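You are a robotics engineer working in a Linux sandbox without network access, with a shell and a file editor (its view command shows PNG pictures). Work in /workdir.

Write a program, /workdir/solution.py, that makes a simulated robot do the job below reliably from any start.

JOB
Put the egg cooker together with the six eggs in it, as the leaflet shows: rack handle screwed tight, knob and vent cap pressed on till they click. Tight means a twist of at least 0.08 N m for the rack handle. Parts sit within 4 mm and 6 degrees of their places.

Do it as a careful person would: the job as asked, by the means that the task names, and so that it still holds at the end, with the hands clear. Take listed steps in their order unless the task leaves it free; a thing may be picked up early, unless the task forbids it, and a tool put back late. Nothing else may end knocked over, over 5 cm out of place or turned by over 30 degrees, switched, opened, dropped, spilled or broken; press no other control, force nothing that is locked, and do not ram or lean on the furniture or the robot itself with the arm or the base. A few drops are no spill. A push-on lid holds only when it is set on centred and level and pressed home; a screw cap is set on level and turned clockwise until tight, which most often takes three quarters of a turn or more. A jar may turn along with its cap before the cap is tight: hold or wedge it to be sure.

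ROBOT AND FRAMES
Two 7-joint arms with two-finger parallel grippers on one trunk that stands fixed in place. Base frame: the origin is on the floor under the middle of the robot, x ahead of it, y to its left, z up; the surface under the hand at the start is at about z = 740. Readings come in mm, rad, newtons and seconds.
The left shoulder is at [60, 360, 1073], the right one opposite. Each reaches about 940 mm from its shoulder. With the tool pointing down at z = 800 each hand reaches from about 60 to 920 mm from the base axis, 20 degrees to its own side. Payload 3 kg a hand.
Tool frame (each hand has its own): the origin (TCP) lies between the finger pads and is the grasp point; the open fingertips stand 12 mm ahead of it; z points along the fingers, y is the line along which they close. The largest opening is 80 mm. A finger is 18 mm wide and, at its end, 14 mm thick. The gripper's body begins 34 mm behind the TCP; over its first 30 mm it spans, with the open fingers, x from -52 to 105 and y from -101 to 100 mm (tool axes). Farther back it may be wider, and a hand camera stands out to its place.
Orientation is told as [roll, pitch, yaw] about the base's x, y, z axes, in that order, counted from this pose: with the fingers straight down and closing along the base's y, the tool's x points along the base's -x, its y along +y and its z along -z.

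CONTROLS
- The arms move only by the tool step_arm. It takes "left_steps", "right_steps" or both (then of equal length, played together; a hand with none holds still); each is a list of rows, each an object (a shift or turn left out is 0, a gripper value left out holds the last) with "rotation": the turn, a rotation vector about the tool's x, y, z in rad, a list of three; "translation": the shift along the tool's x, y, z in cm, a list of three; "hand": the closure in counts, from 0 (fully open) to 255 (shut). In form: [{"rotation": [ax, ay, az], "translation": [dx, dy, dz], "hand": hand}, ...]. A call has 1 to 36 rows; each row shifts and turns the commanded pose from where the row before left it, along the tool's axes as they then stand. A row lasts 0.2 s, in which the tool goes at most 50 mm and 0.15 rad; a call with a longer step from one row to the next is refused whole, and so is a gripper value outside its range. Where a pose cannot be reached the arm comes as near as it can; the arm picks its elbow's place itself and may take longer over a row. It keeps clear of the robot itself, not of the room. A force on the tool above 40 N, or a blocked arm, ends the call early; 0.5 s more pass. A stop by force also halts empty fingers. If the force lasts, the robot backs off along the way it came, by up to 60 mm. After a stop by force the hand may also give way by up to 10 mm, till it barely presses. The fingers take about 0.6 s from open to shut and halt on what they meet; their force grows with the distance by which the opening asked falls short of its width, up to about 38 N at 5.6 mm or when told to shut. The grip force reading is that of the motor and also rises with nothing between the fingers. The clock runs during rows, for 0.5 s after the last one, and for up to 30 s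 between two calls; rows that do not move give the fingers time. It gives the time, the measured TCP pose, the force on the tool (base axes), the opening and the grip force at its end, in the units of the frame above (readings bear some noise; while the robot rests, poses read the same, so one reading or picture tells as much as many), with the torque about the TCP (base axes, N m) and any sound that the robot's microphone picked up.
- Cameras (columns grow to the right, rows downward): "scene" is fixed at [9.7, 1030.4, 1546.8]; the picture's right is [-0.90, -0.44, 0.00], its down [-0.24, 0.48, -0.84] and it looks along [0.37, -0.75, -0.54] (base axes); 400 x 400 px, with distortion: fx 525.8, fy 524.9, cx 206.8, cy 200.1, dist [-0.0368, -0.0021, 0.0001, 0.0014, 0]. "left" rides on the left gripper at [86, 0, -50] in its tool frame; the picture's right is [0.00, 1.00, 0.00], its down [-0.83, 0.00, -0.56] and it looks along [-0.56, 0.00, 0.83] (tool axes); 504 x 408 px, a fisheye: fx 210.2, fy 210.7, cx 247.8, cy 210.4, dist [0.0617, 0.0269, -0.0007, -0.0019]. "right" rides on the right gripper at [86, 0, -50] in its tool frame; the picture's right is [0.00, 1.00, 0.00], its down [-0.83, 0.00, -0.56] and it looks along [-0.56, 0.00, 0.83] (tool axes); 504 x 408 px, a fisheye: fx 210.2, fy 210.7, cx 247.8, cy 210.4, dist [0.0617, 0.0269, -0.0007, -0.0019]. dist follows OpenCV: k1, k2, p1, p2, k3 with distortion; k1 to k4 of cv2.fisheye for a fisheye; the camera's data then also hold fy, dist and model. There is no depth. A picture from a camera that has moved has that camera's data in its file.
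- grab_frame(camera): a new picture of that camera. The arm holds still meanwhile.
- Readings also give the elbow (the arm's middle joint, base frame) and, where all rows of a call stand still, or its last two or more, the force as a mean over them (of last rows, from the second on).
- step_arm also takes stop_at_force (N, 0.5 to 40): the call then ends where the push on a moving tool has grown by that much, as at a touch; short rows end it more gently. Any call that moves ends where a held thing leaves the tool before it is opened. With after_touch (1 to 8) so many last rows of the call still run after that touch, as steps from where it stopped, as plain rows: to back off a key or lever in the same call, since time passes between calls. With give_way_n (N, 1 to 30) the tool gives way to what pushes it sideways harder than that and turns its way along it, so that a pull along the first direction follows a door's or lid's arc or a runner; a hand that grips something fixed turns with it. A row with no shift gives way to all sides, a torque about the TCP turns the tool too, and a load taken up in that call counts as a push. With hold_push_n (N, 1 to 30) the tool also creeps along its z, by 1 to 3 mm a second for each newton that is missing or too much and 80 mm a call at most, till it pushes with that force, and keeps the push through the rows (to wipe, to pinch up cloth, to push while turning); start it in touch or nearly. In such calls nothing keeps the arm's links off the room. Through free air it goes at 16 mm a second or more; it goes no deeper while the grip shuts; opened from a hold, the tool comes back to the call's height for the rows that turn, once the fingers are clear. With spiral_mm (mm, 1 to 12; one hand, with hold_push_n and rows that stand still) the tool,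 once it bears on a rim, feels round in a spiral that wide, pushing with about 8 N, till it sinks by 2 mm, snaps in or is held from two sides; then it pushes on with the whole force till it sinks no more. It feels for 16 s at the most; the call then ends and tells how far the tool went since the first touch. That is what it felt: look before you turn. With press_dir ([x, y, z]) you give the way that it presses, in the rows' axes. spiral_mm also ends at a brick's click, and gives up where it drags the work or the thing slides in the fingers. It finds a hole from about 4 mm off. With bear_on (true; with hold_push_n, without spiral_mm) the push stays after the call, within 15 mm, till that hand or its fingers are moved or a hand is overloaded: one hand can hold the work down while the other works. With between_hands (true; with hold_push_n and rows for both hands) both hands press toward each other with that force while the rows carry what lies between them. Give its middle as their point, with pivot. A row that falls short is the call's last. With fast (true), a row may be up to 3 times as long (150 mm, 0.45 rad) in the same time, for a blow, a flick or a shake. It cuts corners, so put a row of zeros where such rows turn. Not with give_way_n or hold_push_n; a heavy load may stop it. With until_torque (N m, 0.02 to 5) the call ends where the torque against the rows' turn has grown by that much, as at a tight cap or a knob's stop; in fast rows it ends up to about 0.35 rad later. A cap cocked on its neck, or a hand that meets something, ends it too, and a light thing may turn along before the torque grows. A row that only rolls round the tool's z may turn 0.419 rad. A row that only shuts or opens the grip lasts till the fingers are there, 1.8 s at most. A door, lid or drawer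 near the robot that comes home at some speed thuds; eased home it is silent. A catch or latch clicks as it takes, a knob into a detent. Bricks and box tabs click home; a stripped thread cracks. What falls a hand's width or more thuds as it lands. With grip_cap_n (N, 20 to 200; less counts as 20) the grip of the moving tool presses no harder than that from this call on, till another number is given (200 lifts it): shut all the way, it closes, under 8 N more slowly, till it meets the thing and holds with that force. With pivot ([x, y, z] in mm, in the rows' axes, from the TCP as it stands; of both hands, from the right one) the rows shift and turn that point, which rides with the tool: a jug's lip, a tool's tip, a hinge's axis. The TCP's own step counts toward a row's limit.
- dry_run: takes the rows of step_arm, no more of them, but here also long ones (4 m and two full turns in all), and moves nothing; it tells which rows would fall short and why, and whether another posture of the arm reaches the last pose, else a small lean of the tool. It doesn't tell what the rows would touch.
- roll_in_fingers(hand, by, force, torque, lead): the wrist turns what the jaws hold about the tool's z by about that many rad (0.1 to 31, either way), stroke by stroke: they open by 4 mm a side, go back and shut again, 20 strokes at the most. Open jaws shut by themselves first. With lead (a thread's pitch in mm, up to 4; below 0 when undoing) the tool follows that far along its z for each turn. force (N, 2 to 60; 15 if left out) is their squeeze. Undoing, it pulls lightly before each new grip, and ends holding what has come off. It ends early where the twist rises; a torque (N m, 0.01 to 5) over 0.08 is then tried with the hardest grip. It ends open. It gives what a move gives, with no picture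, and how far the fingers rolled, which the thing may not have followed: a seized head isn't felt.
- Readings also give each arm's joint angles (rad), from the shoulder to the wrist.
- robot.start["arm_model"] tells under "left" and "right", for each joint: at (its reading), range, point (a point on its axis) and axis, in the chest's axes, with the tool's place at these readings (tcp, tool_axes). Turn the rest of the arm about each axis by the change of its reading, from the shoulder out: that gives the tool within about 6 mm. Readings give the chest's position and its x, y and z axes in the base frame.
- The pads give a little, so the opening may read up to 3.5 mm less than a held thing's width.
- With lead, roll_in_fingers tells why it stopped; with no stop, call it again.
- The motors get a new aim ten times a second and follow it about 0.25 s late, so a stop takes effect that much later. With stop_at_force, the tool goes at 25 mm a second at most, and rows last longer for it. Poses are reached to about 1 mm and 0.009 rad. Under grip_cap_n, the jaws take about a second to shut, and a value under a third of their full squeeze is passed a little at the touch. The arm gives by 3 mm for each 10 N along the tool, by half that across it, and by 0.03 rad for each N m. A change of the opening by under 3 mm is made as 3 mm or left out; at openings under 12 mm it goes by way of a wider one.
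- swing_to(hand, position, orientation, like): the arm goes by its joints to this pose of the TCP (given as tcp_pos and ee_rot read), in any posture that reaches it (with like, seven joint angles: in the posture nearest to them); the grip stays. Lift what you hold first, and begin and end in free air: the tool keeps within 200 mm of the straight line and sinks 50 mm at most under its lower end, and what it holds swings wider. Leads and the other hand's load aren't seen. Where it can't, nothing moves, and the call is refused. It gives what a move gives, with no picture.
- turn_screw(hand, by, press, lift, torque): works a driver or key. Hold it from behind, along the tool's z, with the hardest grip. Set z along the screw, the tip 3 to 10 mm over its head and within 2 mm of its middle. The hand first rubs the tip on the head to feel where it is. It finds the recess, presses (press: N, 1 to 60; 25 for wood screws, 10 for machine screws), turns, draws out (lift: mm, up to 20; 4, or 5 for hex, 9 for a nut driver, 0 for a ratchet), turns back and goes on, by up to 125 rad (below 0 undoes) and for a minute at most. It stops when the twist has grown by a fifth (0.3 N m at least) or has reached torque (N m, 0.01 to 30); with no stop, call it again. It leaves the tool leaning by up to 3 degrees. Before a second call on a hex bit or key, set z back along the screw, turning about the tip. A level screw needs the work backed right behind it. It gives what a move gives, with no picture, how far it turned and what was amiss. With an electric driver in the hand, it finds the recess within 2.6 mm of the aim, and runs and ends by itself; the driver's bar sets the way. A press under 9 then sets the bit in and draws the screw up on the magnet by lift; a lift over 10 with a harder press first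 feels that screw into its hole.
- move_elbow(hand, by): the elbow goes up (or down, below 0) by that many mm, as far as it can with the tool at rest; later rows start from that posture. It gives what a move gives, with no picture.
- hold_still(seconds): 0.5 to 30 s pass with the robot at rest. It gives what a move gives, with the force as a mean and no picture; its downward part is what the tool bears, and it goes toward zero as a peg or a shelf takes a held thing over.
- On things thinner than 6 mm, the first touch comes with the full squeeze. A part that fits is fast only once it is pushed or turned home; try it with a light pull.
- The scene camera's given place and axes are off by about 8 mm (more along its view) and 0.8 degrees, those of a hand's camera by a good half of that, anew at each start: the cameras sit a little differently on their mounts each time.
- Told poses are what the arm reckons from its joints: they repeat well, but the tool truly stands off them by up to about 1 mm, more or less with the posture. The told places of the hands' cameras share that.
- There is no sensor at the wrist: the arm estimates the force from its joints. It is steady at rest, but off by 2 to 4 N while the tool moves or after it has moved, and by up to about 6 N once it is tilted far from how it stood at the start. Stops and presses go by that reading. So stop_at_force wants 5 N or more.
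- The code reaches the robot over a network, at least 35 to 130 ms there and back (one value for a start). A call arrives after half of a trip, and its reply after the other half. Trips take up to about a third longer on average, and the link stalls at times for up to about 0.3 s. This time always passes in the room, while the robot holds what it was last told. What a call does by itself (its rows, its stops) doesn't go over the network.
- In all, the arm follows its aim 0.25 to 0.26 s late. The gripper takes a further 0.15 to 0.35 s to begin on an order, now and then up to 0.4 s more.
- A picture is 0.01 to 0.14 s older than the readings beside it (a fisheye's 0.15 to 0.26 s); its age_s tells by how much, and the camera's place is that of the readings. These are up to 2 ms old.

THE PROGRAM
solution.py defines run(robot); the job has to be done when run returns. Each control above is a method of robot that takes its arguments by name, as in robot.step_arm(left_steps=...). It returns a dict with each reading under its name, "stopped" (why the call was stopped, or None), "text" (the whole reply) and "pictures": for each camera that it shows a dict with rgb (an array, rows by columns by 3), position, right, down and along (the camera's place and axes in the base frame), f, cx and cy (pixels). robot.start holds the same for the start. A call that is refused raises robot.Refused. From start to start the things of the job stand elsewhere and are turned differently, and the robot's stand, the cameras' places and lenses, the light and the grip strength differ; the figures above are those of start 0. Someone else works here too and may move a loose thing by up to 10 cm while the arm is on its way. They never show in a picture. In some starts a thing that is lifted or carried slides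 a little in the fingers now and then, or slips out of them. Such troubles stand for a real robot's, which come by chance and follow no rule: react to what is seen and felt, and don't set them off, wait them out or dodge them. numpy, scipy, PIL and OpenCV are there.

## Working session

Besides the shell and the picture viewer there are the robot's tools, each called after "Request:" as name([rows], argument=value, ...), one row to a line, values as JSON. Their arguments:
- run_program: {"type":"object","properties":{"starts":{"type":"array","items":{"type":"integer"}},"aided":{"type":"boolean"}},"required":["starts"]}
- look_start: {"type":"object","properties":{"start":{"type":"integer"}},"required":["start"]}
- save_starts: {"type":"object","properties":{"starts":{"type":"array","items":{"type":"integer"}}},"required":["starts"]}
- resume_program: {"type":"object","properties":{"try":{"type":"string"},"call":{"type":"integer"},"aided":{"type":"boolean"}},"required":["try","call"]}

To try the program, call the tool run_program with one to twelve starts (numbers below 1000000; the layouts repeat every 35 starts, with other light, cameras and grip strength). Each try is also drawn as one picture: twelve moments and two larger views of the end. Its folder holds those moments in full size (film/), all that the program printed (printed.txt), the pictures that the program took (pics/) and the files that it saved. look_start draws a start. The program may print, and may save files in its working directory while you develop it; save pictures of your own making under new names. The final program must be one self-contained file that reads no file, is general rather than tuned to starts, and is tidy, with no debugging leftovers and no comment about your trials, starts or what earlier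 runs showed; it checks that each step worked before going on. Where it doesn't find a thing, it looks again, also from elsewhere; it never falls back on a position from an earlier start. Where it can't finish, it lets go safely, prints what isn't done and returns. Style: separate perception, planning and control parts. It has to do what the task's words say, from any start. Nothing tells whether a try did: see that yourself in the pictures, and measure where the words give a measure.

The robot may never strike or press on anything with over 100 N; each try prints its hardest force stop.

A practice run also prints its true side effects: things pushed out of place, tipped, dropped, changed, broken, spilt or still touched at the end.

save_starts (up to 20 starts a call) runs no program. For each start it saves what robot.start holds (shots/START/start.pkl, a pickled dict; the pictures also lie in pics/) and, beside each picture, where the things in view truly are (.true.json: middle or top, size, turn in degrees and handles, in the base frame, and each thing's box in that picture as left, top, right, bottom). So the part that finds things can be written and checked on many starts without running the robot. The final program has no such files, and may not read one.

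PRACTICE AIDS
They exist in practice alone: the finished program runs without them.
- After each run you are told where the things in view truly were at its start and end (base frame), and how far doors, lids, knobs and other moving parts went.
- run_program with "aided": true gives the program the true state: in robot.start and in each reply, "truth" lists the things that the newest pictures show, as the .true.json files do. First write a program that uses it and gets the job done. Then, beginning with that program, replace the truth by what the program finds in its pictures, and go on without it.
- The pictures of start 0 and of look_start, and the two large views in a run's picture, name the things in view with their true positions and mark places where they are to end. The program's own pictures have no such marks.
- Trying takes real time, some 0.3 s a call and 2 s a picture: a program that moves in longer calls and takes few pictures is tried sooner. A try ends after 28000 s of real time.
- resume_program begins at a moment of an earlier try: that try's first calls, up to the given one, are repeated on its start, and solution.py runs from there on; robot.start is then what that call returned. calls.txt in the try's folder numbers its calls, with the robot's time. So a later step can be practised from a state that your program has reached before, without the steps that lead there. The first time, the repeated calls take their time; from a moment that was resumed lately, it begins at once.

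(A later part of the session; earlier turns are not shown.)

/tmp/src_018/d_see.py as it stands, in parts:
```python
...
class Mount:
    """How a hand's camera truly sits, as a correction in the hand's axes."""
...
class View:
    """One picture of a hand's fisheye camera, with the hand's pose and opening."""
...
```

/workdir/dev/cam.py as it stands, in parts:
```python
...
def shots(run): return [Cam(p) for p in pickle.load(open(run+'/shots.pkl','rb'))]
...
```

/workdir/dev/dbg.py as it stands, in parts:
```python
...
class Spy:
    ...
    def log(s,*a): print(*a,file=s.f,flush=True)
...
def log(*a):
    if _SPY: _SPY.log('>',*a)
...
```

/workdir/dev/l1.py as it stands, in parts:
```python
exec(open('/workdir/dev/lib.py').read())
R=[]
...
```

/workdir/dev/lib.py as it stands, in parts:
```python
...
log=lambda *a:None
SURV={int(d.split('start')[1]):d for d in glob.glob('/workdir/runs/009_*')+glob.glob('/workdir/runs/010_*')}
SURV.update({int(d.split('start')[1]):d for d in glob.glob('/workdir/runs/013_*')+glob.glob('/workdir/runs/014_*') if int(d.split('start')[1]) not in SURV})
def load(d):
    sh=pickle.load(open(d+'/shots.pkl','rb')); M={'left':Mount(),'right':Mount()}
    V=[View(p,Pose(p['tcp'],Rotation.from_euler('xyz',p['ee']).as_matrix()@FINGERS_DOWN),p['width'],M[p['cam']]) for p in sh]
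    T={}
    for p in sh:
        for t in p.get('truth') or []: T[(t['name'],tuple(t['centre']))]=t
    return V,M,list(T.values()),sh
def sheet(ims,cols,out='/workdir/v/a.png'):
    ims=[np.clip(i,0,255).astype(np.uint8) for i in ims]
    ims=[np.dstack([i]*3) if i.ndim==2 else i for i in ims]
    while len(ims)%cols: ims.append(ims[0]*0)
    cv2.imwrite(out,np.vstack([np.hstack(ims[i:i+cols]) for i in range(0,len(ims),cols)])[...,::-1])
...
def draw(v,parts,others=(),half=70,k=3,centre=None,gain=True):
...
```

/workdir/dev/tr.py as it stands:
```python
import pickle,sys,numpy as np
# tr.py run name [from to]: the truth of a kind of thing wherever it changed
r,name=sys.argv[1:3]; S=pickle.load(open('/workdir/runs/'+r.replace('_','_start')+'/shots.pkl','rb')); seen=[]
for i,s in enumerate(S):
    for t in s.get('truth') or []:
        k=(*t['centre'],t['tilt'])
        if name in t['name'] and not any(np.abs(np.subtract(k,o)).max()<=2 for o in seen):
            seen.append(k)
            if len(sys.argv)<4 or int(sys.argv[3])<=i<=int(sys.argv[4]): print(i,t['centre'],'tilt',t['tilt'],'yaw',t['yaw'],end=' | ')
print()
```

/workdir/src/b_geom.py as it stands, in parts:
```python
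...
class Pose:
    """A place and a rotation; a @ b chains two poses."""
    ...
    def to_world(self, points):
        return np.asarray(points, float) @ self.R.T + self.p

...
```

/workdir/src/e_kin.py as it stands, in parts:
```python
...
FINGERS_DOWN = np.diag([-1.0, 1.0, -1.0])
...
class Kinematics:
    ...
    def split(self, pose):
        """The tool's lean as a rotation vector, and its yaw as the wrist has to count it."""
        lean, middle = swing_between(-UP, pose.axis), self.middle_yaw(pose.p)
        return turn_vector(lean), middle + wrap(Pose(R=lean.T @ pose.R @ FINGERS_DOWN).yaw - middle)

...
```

```bash
cd /workdir; f() { sed -n "$2p" runs/019_start$1/log.txt | sed 's/np.float64//g; s/array//g; s/; the commanded.*//; s/\[(.stops so far.*//' | grep "^>\|shot" | grep -v "^>   locate \($3\)" | cut -c1-150 | awk '/shot/{printf "[%s] ",$3; next}{print}'; }; f 0 44,182 'rack\|base\|lid\|water\|vent\|egg\|upper\|poach' | head -40; python3 dev/tr.py 019_0 knob
```

```text
> INJECT timer knob [389. -28. 813.] fall 63 None
> TROUBLE injected
> TROUBLE the timer knob slipped out of the fingers
[11] [12] > find timer knob 0.54 [357.5 -39.5 789. ] 0.0
> plan timer knob seat right 26.6 [(12.0, ([357., -39., 797.]), 0, 43), (12.0, ([370., -22., 786.]), 0, 20)]
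[13] >   RECONSIDERED timer knob 0 0.52 0.52 [-0.3  0.3 -0.2] 0
>   locate timer knob 0.6 [-7.8 -6.5 -0.2] [ 0.   0.  -4.9]
> TROUBLE the fingers missed the timer knob
[14] [15] >   locate timer knob 0.13 [3.8 0.2 0. ] [ 0.  0. -0.]
> find timer knob 0.49 [367.3 -32.2 789. ] 0.0
[16] [17] [18] [19] [20] [21] [22] [23] [24] [25] >   locate timer knob 0.62 [-0.1  1.3  0. ] [ 0.  0. -0.]
> plan timer knob seat right 26.6 [(12.0, ([367., -31., 797.]), 0, 31), (12.0, ([373., -15., 786.]), 0, 18)]
[26] >   RECONSIDERED timer knob 0 0.49 0.49 [-0.2 -1.2 -0.4] 0
>   locate timer knob 0.54 [-7.2 -4.  -0. ] [0.  0.  1.7]
[27] >   held timer knob [0.36 0.41 0.69] [-4.8 -0.1  3.4] [-1.2 10.7  0.6]
>   replanned 12.0
[28] >   held timer knob [0.25 0.17 0.11] [0. 0. 0.] [0. 0. 0.]
>   touch 16.2
>   pressed False [-3.8  3.9 14.8]
[29] >   held timer knob [0.7  0.7  0.54] [-5.5 -0.1  4.3] [ 0.1 -0.3 -0. ]
>   replanned 12.0
[30] >   held timer knob [0.77 0.68 0.57] [-3.3 -0.3  3.1] [-0.1  1.  -0. ]
>   touch 9.0
>   pressed False [-2.4  3.2  6.2]
[31] >   held timer knob [0.26 0.72 0.69] [ 5.2  0.3 -7.3] [ 0.1 -0.7  0. ]
>   replanned 9.0
[32] >   held timer knob [0.72 0.64 0.53] [ 0.9 -0.3 -0.2] [-0.2 -0.5  0. ]
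>   touch 14.8
>   pressed False [-3.  -1.4 14.2]
> TROUBLE the timer knob doesn't go into its seat
```

```bash
cd /workdir; cat > dev/crop.py <<'E'
exec(open('/workdir/dev/lib.py').read())
# crop.py half k cols run:shot:x,y,z|h ...
half,k,cols=map(int,sys.argv[1:4]); ims=[]; cache={}
for a in sys.argv[4:]:
    r,s,c=a.split(':'); d='/workdir/runs/'+r.replace('_','_start')
    if d not in cache: cache[d]=pickle.load(open(d+'/shots.pkl','rb'))
    p=cache[d][int(s)]; v=View(p,Pose(p['tcp'],Rotation.from_euler('xyz',p['ee']).as_matrix()@FINGERS_DOWN),p['width'],Mount())
    c=v.hand.to_world([0,0,10]) if c=='h' else np.array(eval(c),float)
    im=draw(v,[],half=half,k=k,centre=c); cv2.putText(im,a,(3,14),0,.45,(255,255,0),1); ims.append(im)
sheet(ims,cols)
E
python3 dev/crop.py 60 3 4 019_0:11:357,-39,789 019_0:13:357,-39,789 019_0:27:h 019_0:30:h 019_2:83:564,15,884 019_2:85:564,15,884 019_2:88:497,11,884 019_2:96:497,11,884
```

```text
(no output)
```

View /workdir/v/a.png

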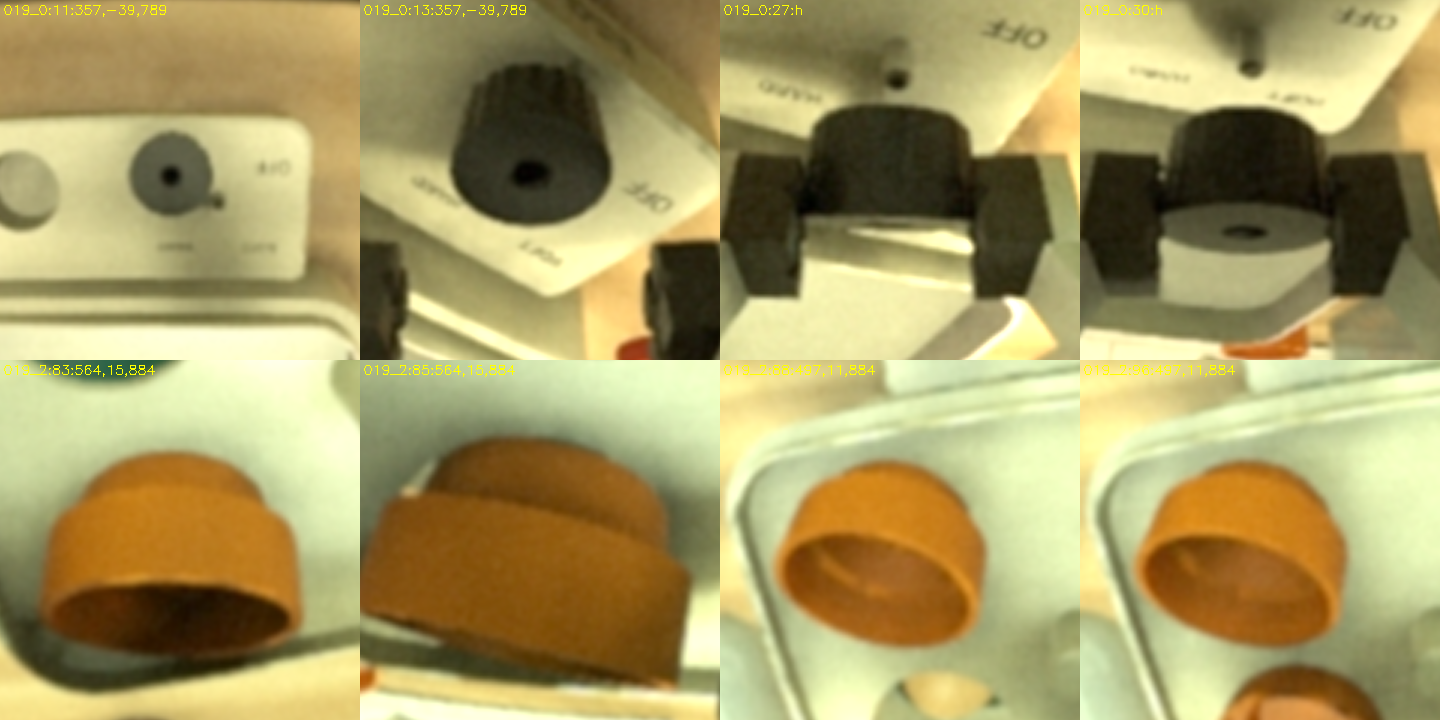

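```bash
cd /workdir; cat > dev/lg.sh <<'E'
#!/bin/bash
# lg.sh run from,to 'locates to keep'
sed -n "$2p" /workdir/runs/${1/_/_start}/log.txt | sed 's/np.float64//g; s/array//g; s/; the commanded.*//; s/\[(.stops so far.*//; s/  */ /g' | grep "^>\|shot" | awk -v k="${3:-zzz}" '/^> locate/ && $0 !~ k {next} /injected|slipped out/{next} /shot/{printf "[%s]",$3; next}{print substr($0,2,140)}'
E
chmod +x dev/lg.sh; dev/lg.sh 019_3 70,352 'beaker\|handle' | head -42; python3 dev/tr.py 019_3 beaker;  python3 dev/tr.py 019_3 handle; sed -n '344,350p' runs/019_start3/log.txt | cut -c1-200
```

```text
 INJECT water beaker [ 483. -103. 809.] fall 36 None
[14][15] locate rack handle 0.68 [-1.2 -7.4 0. ] [ 0. -0. 10.6]
 find water beaker 0.2 [ 500.5 -100.9 773. ] 0.0
[16][17] find water beaker 0.21 [650.2 132.3 795.2] 0.09
[18][19][20][21][22][23][24][25][26][27] locate rack handle 0.69 [-0.3 -0.4 0. ] [ 0. -0. 0.1]
 find water beaker 0.51 [720. 357.2 754.8] 1.5
 plan rack seat left 27.2 [(18.0, ([504., 261., 774.]), 0, -21), (18.0, ([588., -4., 814.]), 0, -29)]
[28][29][30][31] held rack [0.6 0.52 0.42] [ 0.2 0.1 -0.2] [0.1 0. 0.1]
 touch -0.4
[32] SEATED rack True [ 1. 0.1 -0.5] 0.1 q3 0.052
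 plan upper tier SHIFT left 28.5 [(18.0, ([696., 240., 846.]), 0, -9), (18.0, ([520., 240., 846.]), 0, 21)]
[33] INJECT upper tier [556. 240. 825.] fall 26 None
[34][35] find upper tier 0.81 [570.2 239. 799. ] 0.0
 plan water beaker seat left 22.8 [(18.0, ([743., 355., 756.]), 16, -185), (18.0, ([474., -45., 810.]), 70, -180)]
[36] RECONSIDERED water beaker 0 0.25 0.25 [-1.2 -0.8 0.1] 86
 locate water beaker 0.19 [-2.1 -0.2 0. ] [-0. 0. -0.3]
 TROUBLE the water beaker isn't where it was
[37][38] find water beaker 0.23 [679.2 361.1 750.6] 1.59
[39][40] find water beaker 0.25 [626.8 342.6 751.8] 1.71
[41][42][43][44][45][46][47][48][49][50] locate rack handle 0.69 [0.3 0.6 0. ] [-0. -0. -0.1]
 find water beaker 0.23 [716.3 335.2 780.5] 1.52
[51][52] find water beaker 0.25 [ 430.1 -258.6 773. ] 0.0
 TROUBLE there is no way to go on with the water beaker
[53][54] find upper tier 0.8 [571.5 239.2 799. ] 0.0
 find water beaker 0.19 [691.9 359.9 750.3] 1.59
[55][56] find water beaker 0.21 [626. 340.1 754.8] 1.5
[57][58][59][60][61][62][63][64][65][66] locate rack handle 0.69 [-0. -0.4 0. ] [ 0. -0. 0.]
 find water beaker 0.24 [716.8 336.3 780.6] 1.48
[67][68] find water beaker 0.26 [ 430. -260.3 773. ] 0.0
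 plan water beaker seat left 24.2 [(6.0, ([ 430., -260., 805.]), 0, -90), (18.0, ([474., -45., 819.]), 0, -139)]
[69] RECONSIDERED water beaker 0 0.25 0.25 [0.3 0. 0.2] 0
 locate water beaker 0.19 [-0. 5.3 0.2] [0. 0. 0.]
 TROUBLE the water beaker isn't where it was
[70][71] locate rack handle 0.66 [-0.5 0.7 0. ] [-0. 0. 0.1]
 find water beaker 0.29 [ 406.6 -274.7 749.4] 1.72
[72][73] find water beaker 0.27 [ 406.8 -279.6 747.4] 1.71
 plan rack handle seat right 19.8 [(6.0, ([ 484., -153., 762.]), 21, -2), (18.0, ([595., -5., 861.]), 60, -19)]
[74] locate rack handle 0.55 [ 1.1 -0.3 0.4] [ 0. -0. -0.5]
 TROUBLE the hand met something on its way to the rack handle
0 [571.0, -155.0, 773.0] tilt 0 yaw 28.0 | 14 [493.0, -97.0, 773.0] tilt 42 yaw 17.0 | 
0 [502.0, -148.0, 752.0] tilt 79 yaw -16.0 | 14 [501.0, -156.0, 752.0] tilt 79 yaw -83.0 | 
#206 shot 74 right 
>   locate rack handle 0.55 [ 1.1 -0.3  0.4] [ 0.  -0.  -0.5]
#207 step r 2  t787.0 [484.9, -152.6, 794.9] [-10.7, -18.4, -0.7] F [0.2, -0.1, 0.4] w 38.8 g 0.0  
#208 step r 8 {'stop_at_force': 8} t788.5 [485.0, -152.2, 783.7] [-10.5, -18.4, -0.7] F [-0.5, -0.3, 1.7] w 38.8 g 0.1 stopped in row 4 (right hand): touch 
#209 step r 6 {'stop_at_force': 8} t789.5 [485.3, -152.2, 783.3] [-10.0, -18.5, -0.8] F [-0.1, -0.2, 1.8] w 38.6 g 0.1 stopped in row 2 (right hand): touch 
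#210 step r 3  t790.6 [485.5, -152.5, 813.5] [-10.4, -18.3, -0.7] F [0.0, 0.5, -1.6] w 38.8 g 0.1  
> TROUBLE the hand met something on its way to the rack handleawk: warning: escape sequence `\|' treated as plain `|'
```

```bash
cd /workdir; dev/lg.sh 019_5 118,233 'e rack -\|zz' | head -24; python3 dev/tr.py 019_5 "egg rack"; echo; dev/lg.sh 019_6 61,490 'knob' | grep -v "held\|touch\|lean\|LEAN" | head -50;  python3 dev/tr.py 019_6 knob
```

```text
 INJECT rack [513. 29. 855.] fall 89 None
[22][23] find rack 0.24 [513.1 114.4 785.4] 0.34
 find vent cap 0.13 [479.6 72.8 747.4] 0.0
[24][25][26][27] find rack 0.41 [511.8 56.4 798.5] 0.36
 find vent cap 0.02 [548.7 58.1 798.4] 1.57
[28][29][30][31][32][33][34][35][36][37] find vent cap 0.54 [ 617.4 -581.8 747.4] 0.0
 plan rack seat right 25.8 [(12.0, ([510., 59., 806.]), 20, 120), (18.0, ([581., -60., 814.]), 0, 120)]
[38][39][40] RECONSIDERED rack 0 0.54 0.54 [-0.6 -0.1 1.5] 20
 TROUBLE stopped in row 5 (right hand): the held thing left the tool
[41][42] find rack 0.22 [509.4 57.6 795.3] 0.29
[43][44] find rack 0.26 [506.3 116.2 784.6] 0.35
 plan rack seat right 26.1 [(18.0, ([504., 118., 793.]), 20, -27), (18.0, ([581., -60., 814.]), 0, -30)]
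[45][46][47] RECONSIDERED rack 0 0.37 0.37 [-0.1 0.2 0.2] 20
 TROUBLE the fingers missed the rack
0 [489.0, 195.0, 765.0] tilt 0 yaw -88.0 | 22 [511.0, 57.0, 800.0] tilt 21 yaw -92.0 | 41 [507.0, 59.0, 800.0] tilt 20 yaw -89.0 | 

 INJECT timer knob [669. -31. 812.] fall 63 None
[14][15] find timer knob 0.51 [682.3 -43.8 789. ] 0.0
[16][17][18][19][20][21][22][23][24][25] locate timer knob 0.81 [-1.2 -0.6 0. ] [ 0. 0. -0.]
 plan water beaker seat right 28.7 [(18.0, ([ 628., -146., 796.]), 0, 30), (18.0, ([518., -45., 810.]), 0, 31)]
[28] SEATED water beaker True [ 0.5 0.5 -0.1] 0.7 q3 0.778
 plan rack seat left 27.2 [(18.0, ([574., 252., 774.]), 0, -23), (18.0, ([623., 17., 815.]), 0, -20)]
[33] SEATED rack True [ 0.5 -0.8 1.1] 1.0 q3 0.234
 plan rack handle seat right 17.8 [(6.0, ([ 462., -262., 763.]), 10, 95), (18.0, ([620., 23., 862.]), 81, 110)]
 threaded 3.2 [ 0.1 -1.9 3.1]
[36] SEATED rack handle True [ 0.2 -1.5 4.3] 1.4 q3 0.14
[37] roll 18.71 True [621.9 15.8 865.5] None
[38] plan egg seat right 21.9 [(9.0, ([ 492., -168., 772.]), 20, -27), (6.0, ([659., 23., 820.]), 19, -18)]
[39] INJECT egg [ 506. -134. 794.] fall 26 None
[40][41] find egg 0.65 [ 515.8 -108.7 761.6] 1.52
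 plan egg seat right 22.0 [(12.0, ([ 556., -156., 770.]), 10, 100), (4.5, ([657., 22., 818.]), 9, -18)]
[44] SEATED egg True [ 0.4 -0.4 0.03] 1.5 q3 -0.01
 plan egg seat right 20.2 [(4.5, ([ 603., -222., 777.]), 20, -11), (6.0, ([587., 9., 819.]), 21, -8)]
[48] SEATED egg True [ 0.1 -0.1 -0.37] 1.7 q3 -0.297
 plan egg seat right 25.5 [(9.0, ([ 609., -346., 777.]), 0, -3), (12.0, ([668., -36., 821.]), 1, 91)]
 pressed False [-6.2 -0.1 4.3]
 pressed False [-2.3 -0.5 -0.7]
[54] SEATED egg True [-2.2 -3.4 2.53] 8.3 q3 0.382
 plan egg SHIFT right 24.2 [(9.0, ([667., -36., 821.]), 4, 80), (18.0, ([521., 226., 773.]), 10, 51)]
[56] INJECT egg [564. 186. 794.] fall 26 None
[57][58] find egg 0.57 [561.9 136.6 765.8] 0.0
 plan egg seat left 25.9 [(12.0, ([562., 137., 771.]), 0, -70), (12.0, ([667., -35., 821.]), 1, -89)]
[59] RECONSIDERED egg 0.06 0.66 0.56 [-0.2 0.3 2. ] 13
 pressed False [-2.9 2.5 7.4]
 pressed False [-3. 3. 4.1]
 TROUBLE the egg doesn't go into its seat
[64] TROUBLE the egg didn't stay where it was set down
[65][66] locate timer knob 0.31 [-6.8 2.2 0. ] [ 0. 0. -0.]
 find timer knob 0.25 [ 608.7 -289. 753.7] 1.65
 find egg 0.54 [557.2 148.3 768.6] 0.0
[67][68] find timer knob 0.19 [ 602.3 -345.7 760.5] 2.24
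[69][70][71][72][73][74][75][76][77][78] find timer knob 0.2 [ 602.2 -344.1 764.2] 1.2
[79][80] find timer knob 0.18 [820.2 199.2 837. ] 0.0
 TROUBLE there is no way to go on with the timer knob
[81]
awk: warning: escape sequence `\|' treated as plain `|'
```

```bash
cd /workdir; wc -l src/*.py; ls dev; cat src/a_head.py src/b_geom.py src/c_parts.py
```

```text
    20 src/a_head.py
   306 src/b_geom.py
    79 src/c_parts.py
   159 src/d_see.py
    50 src/d_see2.py
   241 src/d_see3.py
   175 src/d_see4.py
   115 src/e_kin.py
   347 src/f_plan.py
   153 src/f_plan2.py
   141 src/g_ctl.py
   479 src/h_job.py
  2265 total
cal.pkl
cal_old.pkl
cam.py
clut0.pkl
clut1.pkl
clut10.pkl
clut11.pkl
clut12.pkl
clut13.pkl
clut14.pkl
clut15.pkl
clut16.pkl
clut17.pkl
clut18.pkl
clut19.pkl
clut2.pkl
clut20.pkl
clut21.pkl
clut22.pkl
clut23.pkl
clut3.pkl
clut4.pkl
clut5.pkl
clut6.pkl
clut7.pkl
clut8.pkl
clut9.pkl
crop.py
dbg.py
dims.pkl
dims.py
e0.py
e1.py
e2.py
e3.py
e4.py
ed.py
eggs.py
elb.py
f1.py
f2.py
f3.py
f4.py
f5.py
f6.py
f7.py
f8.py
h1.py
h2.py
h3.py
hm.py
inj.py
inj_cfg.py
k1.py
k2.py
l1.py
lg.sh
lib.py
m1.py
m2.py
m3.py
m4.py
mk.sh
mont.py
mv.py
odd.py
q1.py
q2.py
q3.py
q4.py
q5.py
q6.py
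q7.py
q8.py
q9.py
r1.py
seat.py
see.py
sh.py
shapes_dev.py
slide.py
t.py
t10.py
t11.py
t12.py
t13.py
t2.py
t3.py
t4.py
t5.py
t6.py
t7.py
t8.py
t9.py
tab.py
tr.py
x_desc.py
x_drop.py
xlib.py
"""Assembles the egg cooker as its leaflet shows.

Order of work: beaker and timer knob, rack, rack handle, six eggs, upper tier,
four poaching cups, lid, vent cap.  Lengths are in mm, angles in rad.

The file has five parts: geometry (poses and shapes), perception (finding parts
in the hand cameras' pictures), planning (reach and clearance), control (moving
one arm) and the job itself.
"""
import copy
import itertools
import math

import cv2
import numpy as np
from scipy import ndimage
from scipy.sparse import csgraph, csr_matrix
from scipy.spatial import cKDTree
from scipy.spatial.transform import Rotation


# =============================================================================
# Geometry
# =============================================================================

UP = np.array([0.0, 0.0, 1.0])
TABLE = 740.0


def unit(v):
    v = np.asarray(v, float)
    return v / (np.linalg.norm(v, axis=-1, keepdims=True) + 1e-12)


def turn(vector):
    """Rotation matrix of a rotation vector."""
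    return cv2.Rodrigues(np.asarray(vector, float))[0]


def turn_vector(matrix):
    return Rotation.from_matrix(matrix).as_rotvec()


def about_z(angle):
    return turn(UP * angle)


def swing_between(a, b):
    """The smallest rotation that takes direction a to direction b."""
    normal = np.cross(a, b)
    size = np.linalg.norm(normal)
    if size < 1e-9:
        normal = np.cross(a, [1.0, 0.0, 0.0] if abs(a[0]) < 0.9 else [0.0, 1.0, 0.0])
    return turn(unit(normal) * math.atan2(size, np.dot(a, b)))


def wrap(angle, period=2 * math.pi):
    return (angle + period / 2) % period - period / 2


class Pose:
    """A place and a rotation; a @ b chains two poses."""

    def __init__(self, p=(0.0, 0.0, 0.0), R=None):
        self.p = np.array(p, float)
        self.R = np.eye(3) if R is None else np.array(R, float)

    @staticmethod
    def flat(x, y, z, yaw=0.0):
        return Pose([x, y, z], about_z(yaw))

    def __matmul__(self, other):
        return Pose(self.p + self.R @ other.p, self.R @ other.R)

    def inverse(self):
        return Pose(-self.R.T @ self.p, self.R.T)

    def to_world(self, points):
        return np.asarray(points, float) @ self.R.T + self.p

    def to_local(self, points):
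        return (np.asarray(points, float) - self.p) @ self.R

    def shifted(self, offset):
        return Pose(self.p + offset, self.R)

    def raised(self, height):
        return self.shifted(UP * height)

    def turned(self, matrix, pivot):
        return Pose(pivot + matrix @ (self.p - pivot), matrix @ self.R)

    def angle_to(self, other):
        return np.linalg.norm(turn_vector(other.R @ self.R.T))

    @property
    def axis(self):
        return self.R[:, 2]

    @property
    def tilt(self):
        return math.acos(np.clip(self.R[2, 2], -1, 1))

    @property
    def yaw(self):
        return math.atan2(self.R[1, 0] - self.R[0, 1], self.R[0, 0] + self.R[1, 1])


# Colour cues, as weights on the logarithms of red, green and blue.  An edge's
# cue says in which way its inner side differs from its outer side.
ANY = np.zeros(3)
BRIGHT = np.array([1.0, 1.0, 1.0]) / 3
TEAL = np.array([-1.0, 0.7, 0.3])
RED = np.array([1.0, -1.0, 0.0])
PALE = np.array([-1.0, 0.0, 1.0])


class Loop:
    """A level edge with the form of a rounded rectangle or a circle."""

    def __init__(self, half, corner, z, cue, at=(0.0, 0.0), keep=None, spacing=4.0):
        hx, hy = (half, half) if np.isscalar(half) else half
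        points, normals = [], []
        arc_count = max(4, round(corner * math.pi / 2 / spacing))
        for quarter, (sx, sy) in enumerate(((1, 1), (-1, 1), (-1, -1), (1, -1))):
            angles = (quarter + (np.arange(arc_count) + 0.5) / arc_count) * math.pi / 2
            out = np.stack([np.cos(angles), np.sin(angles)], 1)
            centre = np.array([sx * (hx - corner), sy * (hy - corner)])
            points.append(centre + corner * out)
            normals.append(out)
            following = centre * ((-1, 1) if quarter % 2 == 0 else (1, -1))
            count = round(np.linalg.norm(following - centre) / spacing)
            side = np.array([-math.sin(quarter * math.pi / 2), math.cos(quarter * math.pi / 2)])
            shares = (np.arange(count)[:, None] + 0.5) / max(count, 1)
            points.append(centre + shares * (following - centre) + corner * side)
            normals.append(np.tile(side, (count, 1)))
        points, normals = np.concatenate(points) + at, np.concatenate(normals)
        if keep:
            normals, points = normals[keep(points)], points[keep(points)]
        self.points = np.column_stack([points, np.full(len(points), z)])
        self.normals = np.column_stack([normals, np.zeros(len(points))])
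        self.tangents = np.cross(UP, self.normals)
        self.z, self.cue = z, cue


class Line:
    """A straight edge that shows from any side."""

    def __init__(self, start, end, outward, cue):
        self.points = np.linspace(start, end, 5)
        self.tangents, self.normals = (np.tile(unit(v), (5, 1)) for v in (np.subtract(end, start), outward))
        self.z, self.cue = -math.inf, cue


def circle(radius, z, cue, at=(0.0, 0.0)):
    return Loop(radius, radius, z, cue, at, spacing=3.0)


class Prism:
    """An upright solid on a rounded rectangle."""

    def __init__(self, half, corner, z0, z1, at=(0.0, 0.0)):
        self.half, self.corner, self.at = np.broadcast_to(half, 2), corner, np.array(at)
        self.z0, self.z1 = z0, z1

    def distance(self, points):
        q = np.abs(points[..., :2] - self.at) - self.half + self.corner
        side = (np.hypot(np.maximum(q[..., 0], 0), np.maximum(q[..., 1], 0))
                + np.minimum(q.max(-1), 0) - self.corner)
        end = np.maximum(self.z0 - points[..., 2], points[..., 2] - self.z1)
        return np.hypot(np.maximum(side, 0), np.maximum(end, 0)) + np.minimum(np.maximum(side, end), 0)

    def surface(self, spacing):
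        """Points that cover the solid's skin."""
        levels = np.linspace(self.z0, self.z1, math.ceil((self.z1 - self.z0) / spacing) + 1)
        grids = [np.linspace(-h, h, math.ceil(2 * h / spacing) + 1) for h in self.half]
        x, y = (g.ravel() for g in np.meshgrid(*grids))
        rim = (np.abs(x) == self.half[0]) | (np.abs(y) == self.half[1])
        flat = np.column_stack([x, y])
        core = np.clip(flat, self.corner - self.half, self.half - self.corner)
        reach = np.linalg.norm(flat - core, axis=1, keepdims=True)
        flat = core + unit(flat - core) * np.minimum(reach, self.corner) + self.at
        layers = [flat if z in (self.z0, self.z1) else flat[rim] for z in levels]
        return np.concatenate([np.column_stack([f, np.full(len(f), z)]) for f, z in zip(layers, levels)])


class Lathe:
    """A solid of revolution, from (radius, height) pairs that go upward."""

    def __init__(self, profile, cue=None, at=(0.0, 0.0)):
        self.profile = np.array([(0, profile[0][1]), *profile, (0, profile[-1][1])], float)
        self.cue, self.at = cue, np.array([*at, 0.0])
        self.steps = np.diff(self.profile, axis=0)
        self.faces = unit(self.steps[:, ::-1] * (1, -1))
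        self.z0, self.z1 = self.profile[0, 1], self.profile[-1, 1]

    def radius_at(self, z):
        return np.interp(z, self.profile[1:-1, 1], self.profile[1:-1, 0], left=0, right=0)

    def distance(self, points):
        r = np.hypot(points[..., 0] - self.at[0], points[..., 1] - self.at[1])
        z = points[..., 2]
        nearest = np.full(r.shape, np.inf)
        for (r0, z0), (dr, dz) in zip(self.profile, self.steps):
            share = np.clip(((r - r0) * dr + (z - z0) * dz) / (dr * dr + dz * dz), 0, 1)
            nearest = np.minimum(nearest, (r - r0 - share * dr) ** 2 + (z - z0 - share * dz) ** 2)
        return np.sqrt(nearest) * np.where(r < self.radius_at(z), -1, 1)

    def _along_profile(self, spacing):
        """Points on the profile and the profile's normals there."""
        counts = np.maximum(1, np.round(np.linalg.norm(self.steps, axis=1) / spacing)).astype(int)
        index = np.repeat(np.arange(len(counts)), counts)
        shares = np.concatenate([(np.arange(n) + 0.5) / n for n in counts])
        return self.profile[index] + shares[:, None] * self.steps[index], self.faces[index]

    def surface(self, spacing):
        rings = np.concatenate([self._along_profile(spacing)[0], self.profile])
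        angles = [np.linspace(0, 2 * math.pi, math.ceil(2 * math.pi * r / spacing) + 1, endpoint=False)
                  for r, _ in rings]
        return self.at + np.concatenate([np.column_stack([r * np.cos(a), r * np.sin(a), np.full(len(a), z)])
                                         for (r, z), a in zip(rings, angles)])

    def outline(self, eye):
        """Points of the outline as seen from eye, with their outward normals."""
        eye = eye - self.at
        reach, bearing = math.hypot(eye[0], eye[1]) + 1e-6, math.atan2(eye[1], eye[0])
        rz, normal = self._along_profile(2.5)
        cosine = (rz[:, 0] - normal[:, 1] * (eye[2] - rz[:, 1]) / np.maximum(normal[:, 0], 1e-6)) / reach
        seen = np.abs(cosine) < 0.98
        angles = bearing + np.concatenate([np.arccos(cosine[seen]), -np.arccos(cosine[seen])])
        rz, normal = np.tile(rz[seen], (2, 1)), np.tile(normal[seen], (2, 1))

        def revolve(pairs, angles):
            return np.column_stack([pairs[:, 0] * np.cos(angles), pairs[:, 0] * np.sin(angles), pairs[:, 1]])

        points, normals = [revolve(rz, angles)], [revolve(normal, angles)]
        for (r, z), below, above in zip(self.profile[1:-1], self.faces[:-1], self.faces[1:]):
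            if below[0] * above[1] - below[1] * above[0] <= 0:
                continue
            angles = bearing + np.linspace(0, 2 * math.pi, max(12, round(2.5 * r)), endpoint=False)
            facing = [n[0] * (reach * np.cos(angles - bearing) - r) + n[1] * (eye[2] - z) for n in (below, above)]
            edge = facing[0] * facing[1] < 0
            blend = np.abs(facing[1][edge, None]) * below + np.abs(facing[0][edge, None]) * above
            points.append(revolve(np.tile((r, z), (edge.sum(), 1)), angles[edge]))
            normals.append(revolve(unit(blend), angles[edge]))
        return np.concatenate(points) + self.at, np.concatenate(normals)


class Shape:
    """A part's solids, visible edges and colour; the origin is the middle of its foot."""

    def __init__(self, name, solids, loops=(), tint=(0, 0, 0), symmetry=0, tilts=(0,), fallen=(), decks=(), bulk=()):
        self.name, self.solids, self.loops = name, solids, loops
        self.tint = np.array(tint)  # its colour against the table top's, as View.tints counts it
        self.symmetry = symmetry  # smallest turn that leaves it alike; 0 for a round part
        self.tilts = np.radians(tilts)  # tilts of its axis at which it usually rests on the table
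        self.all_tilts = np.radians([*tilts, *fallen])  # and those that it may take after a fall
        self.decks = decks  # heights at which other parts may come to lie on it
        self.skin = np.concatenate([s.surface(6.0) for s in solids])
        self.fine_skin = np.concatenate([s.surface(1.0) for s in (*solids, *bulk)]).astype(np.float32)
        self.height = max(s.z1 for s in solids)
        self.middle = UP * self.height / 2
        self.radius = np.hypot(self.skin[:, 0], self.skin[:, 1]).max()
        self.reach = np.linalg.norm(self.skin - self.middle, axis=1).max()

    def distance(self, points):
        return np.min([s.distance(points) for s in self.solids], axis=0)

    def resting(self, tilt):
        """Its pose at that tilt, counted from the point of the table under its middle."""
        R = turn([0, tilt, 0])
        return Pose(-R @ self.middle - UP * ((self.skin - self.middle) @ R[2]).min(), R)

    def settled(self, pose, floor=TABLE):
        """The pose in which it comes to rest on a floor when it is let go at a pose."""
        tilt = min(self.all_tilts, key=lambda tilt: abs(tilt - pose.tilt))
        axis = about_z(math.atan2(pose.axis[1], pose.axis[0])) @ turn([0, tilt, 0]) @ UP
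        pose = pose.turned(swing_between(pose.axis, axis), pose.to_world(self.middle))
        return pose.raised(floor - pose.to_world(self.skin)[:, 2].min())

    def alike_near(self, goal, pose):
        """The goal, turned about its axis as near to the pose as leaves the shape looking the same."""
        yaw = (goal.inverse() @ pose).yaw
        return goal @ Pose(R=about_z(yaw - wrap(yaw, self.symmetry) if self.symmetry else yaw))

    def edges(self, eye):
        """Edge points, their tangents, outward normals and cues, as seen from eye."""
        parts = [(loop.points, loop.tangents, loop.normals, loop.cue) for loop in self.loops if eye[2] > loop.z]
        for solid in self.solids:
            if isinstance(solid, Lathe) and solid.cue is not None:
                points, normals = solid.outline(eye)
                parts.append((points, unit(np.cross(normals, eye - points)), normals, solid.cue))
        if not parts:
            return (np.zeros((0, 3)),) * 4
        cues = np.concatenate([np.tile(part[3], (len(part[0]), 1)) for part in parts])
        return (*(np.concatenate([part[i] for part in parts]) for i in range(3)), cues)


class Part:
    """A shape at a pose in the base frame."""

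    def __init__(self, shape, pose):
        self.shape, self.pose = shape, pose
        self.on = None  # the part that carries it, once it is in its seat
        self.sightings = []  # the pictures in which it was found where it may have fallen

    @property
    def middle(self):
        return self.pose.to_world(self.shape.middle)

    @property
    def skin(self):
        return self.pose.to_world(self.shape.skin)

    @property
    def floor(self):
        """The height of its lowest point."""
        return self.skin[:, 2].min()

    def distance(self, points):
        """Distance of points from the part; only a lower bound for far points."""
        result = np.linalg.norm(points - self.middle, axis=-1) - self.shape.reach
        near = result < 30
        if near.any():
            result[near] = self.shape.distance(self.pose.to_local(points[near]))
        return result

# -----------------------------------------------------------------------------
# The cooker's parts and the hand.  A part's y axis runs along its long side;
# the base's control panel lies on its -x side.
# -----------------------------------------------------------------------------

WELL, SHAFT = (-114.0, -40.0), (-111.0, 38.0)
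EGG_HOLES = [(x, y) for y in (0, -60, 60) for x in (35, -35)]
EGG_ROCKS = 7.5  # an egg in its hole rocks about a point this far under its middle
CUP_HOLES = [(x, y) for x in (32.7, -32.7) for y in (-50, 50)]


def lip(z0, z1):
    """The low wall round the top of the base and of the tier."""
    return ([Prism((2, 82), 1, z0, z1, (x, 0)) for x in (-69, 69)]
            + [Prism((55, 2), 1, z0, z1, (0, y)) for y in (-96, 96)]
            + [Prism(3, 3, z0, z1, (x, y)) for x in (-63, 63) for y in (-90, 90)])


def egg_profile():
    angles = np.linspace(0.15, math.pi - 0.15, 15)
    return list(zip(21.3 * np.sin(angles) * (1 + 0.04 * np.cos(angles)), 28 - 28.05 * np.cos(angles)))


BASE = Shape(
    "base",
    [Prism((77, 104), 31, 0, 40.5), Prism((40, 74.5), 12.5, 0, 28, (-102.3, 0)), *lip(40, 56),
     Prism((5, 75), 1, 40, 47.5, (-72, 0)), Lathe([(2.8, 28), (2.8, 39)], -BRIGHT, SHAFT)],
    [Loop((66.6, 93.5), 20, 56, -BRIGHT), Loop((66.6, 93.5), 20, 40.7, BRIGHT),
     Loop((76.6, 103.4), 31, 47.6, BRIGHT + PALE / 2, keep=lambda p: p[:, 0] > -60),
     Loop((40, 74.1), 12.5, 28, BRIGHT + PALE / 2, (-101.6, 0), keep=lambda p: p[:, 0] < -84),
     circle(16.5, 28, -BRIGHT, WELL)],
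    tint=(-0.15, 0.29, 0.3), symmetry=2 * math.pi, decks=(14, 28, 40))
RACK = Shape(
    "rack",
    [Prism((65, 92), 18, 0, 15), Lathe([(7.8, 19), (7.8, 41)], -BRIGHT), Lathe([(3, 41), (3, 51)], -TEAL)],
    [Loop((64.7, 91.5), 18, 19.6, TEAL + BRIGHT), *(circle(18.5, 19.6, -BRIGHT, at) for at in EGG_HOLES),
     *(circle(16, 15, -TEAL, at) for at in EGG_HOLES)],
    tint=(-0.67, 0.29, -0.15), symmetry=math.pi, decks=(5, 12, 19), bulk=[Prism((65, 92), 18, 0, 19)])
TIER = Shape(
    "upper tier",
    [Prism((75, 102), 28, 0, 88), *lip(88, 96), Lathe([(7.8, 88), (7.8, 118)], -BRIGHT)],
    [Loop((66.2, 93.1), 20, 96, -BRIGHT), Loop((74.5, 101.4), 28, 88, BRIGHT),
     *(circle(24.9, 88, -BRIGHT, at) for at in CUP_HOLES)],
    tint=(-0.14, 0.2, 0.15), symmetry=math.pi, decks=(74, 88))
LID = Shape(
    "lid",
    [Prism((75, 102), 28, 0, 20), Prism((69, 96), 22, 20, 34), Prism((61.5, 88.7), 14.5, 34, 46),
     Lathe([(15.8, 46.4), (12.8, 50), (11.8, 50.5), (11.8, 70.3), (5.8, 70.3), (5.8, 77)], -BRIGHT)],
    [Loop((61.1, 88.1), 14.5, 47.2, BRIGHT), Loop((74.6, 101.5), 28, 18, PALE / 2 + TEAL / 2)],
    tint=(-0.2, 0.27, 0.05), symmetry=math.pi, decks=(46,))
CUP = Shape("poaching cup", [Lathe([(19.3, 0), (21.5, 13.5), (27.5, 13.5), (28.3, 32)], RED)],
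            [circle(25.8, 32, -BRIGHT)], tint=(0.39, -0.38, -0.6), fallen=(58.7, 87.5, 180))
KNOB = Shape("timer knob", [Lathe([(14.5, 0), (13, 18)], -BRIGHT)], tint=(-0.15, 0.19, -0.75), fallen=(94.8,))
CAP = Shape("vent cap", [Lathe([(11.8, 0), (11.8, 12.4), (9.8, 14.7)], RED)], tint=(0.67, 0.13, -0.37), fallen=(90,))
BEAKER = Shape("water beaker", [Lathe([(12.6, 0), (17, 66)], ANY)],
               [circle(14.6, 66, -BRIGHT), circle(17.2, 66, BRIGHT)], tint=(-0.08, 0.14, -0.3), fallen=(86.2,))
EGG = Shape("egg", [Lathe(egg_profile(), ANY)], tint=(0.02, -0.04, -0.1), tilts=(0, 87))
HANDLE = Shape("rack handle", [Lathe([(7.9, 0), (6.8, 26.8), (13.7, 31.6), (13.7, 41.6), (12, 44)], ANY)],
               [circle(11.9, 44, BRIGHT)], tint=(-0.68, 0.23, -0.35), tilts=(0, 79), fallen=(180,))
LEAFLET = Shape("leaflet", [Prism((153, 210), 1, 0, 2)],
                [Loop((148.5, 210), 1, 2, BRIGHT + PALE, (-4.5, 0), keep=lambda p: p[:, 0] > 85, spacing=6)],
                tint=(-0.16, 0.23, 0.25), symmetry=2 * math.pi, tilts=(60,))

# The hand in the tool's axes.
CAMERA = np.array([86.0, 0.0, -50.0])
PALM = Prism((19, 101), 6, -60, -34)
HAND_BODY = [PALM, Prism((26, 102), 8, -106, -60), Prism((17, 18), 1, -80, -42, (-37, 0)),
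             Prism((16, 18), 1, -82, -47, (89, 0)), Prism((26, 8), 1, -96, -68, (50, 0))]
# The edges of the dark pads of the fully open fingers, as the hand's camera sees them.
PADS = Shape("pads", [PALM], [Line(*np.multiply(line, (1, side, 1)), -BRIGHT) for side in (-1, 1) for line in (
    ((9, 41, 9), (9, 47, 9), (0, 0, 1)), ((9, 49, 7), (9, 49, -4), (0, 1, 0)),
    ((7, 49, -5.3), (-5, 49, -5.3), (0, 0, -1)), ((-9.5, 41, -5.3), (-9.5, 47, -5.3), (-1, 0, 0)))])


def finger_solids(opening):
    sections = (((9, 7), 7, -8, 12), ((9.5, 7), 12, -19, -8), ((10.5, 10), 16, -34, -19))
    return [Prism(half, 1, z0, z1, (0, side * (opening / 2 + out)))
            for side in (-1, 1) for half, out, z0, z1 in sections]
```

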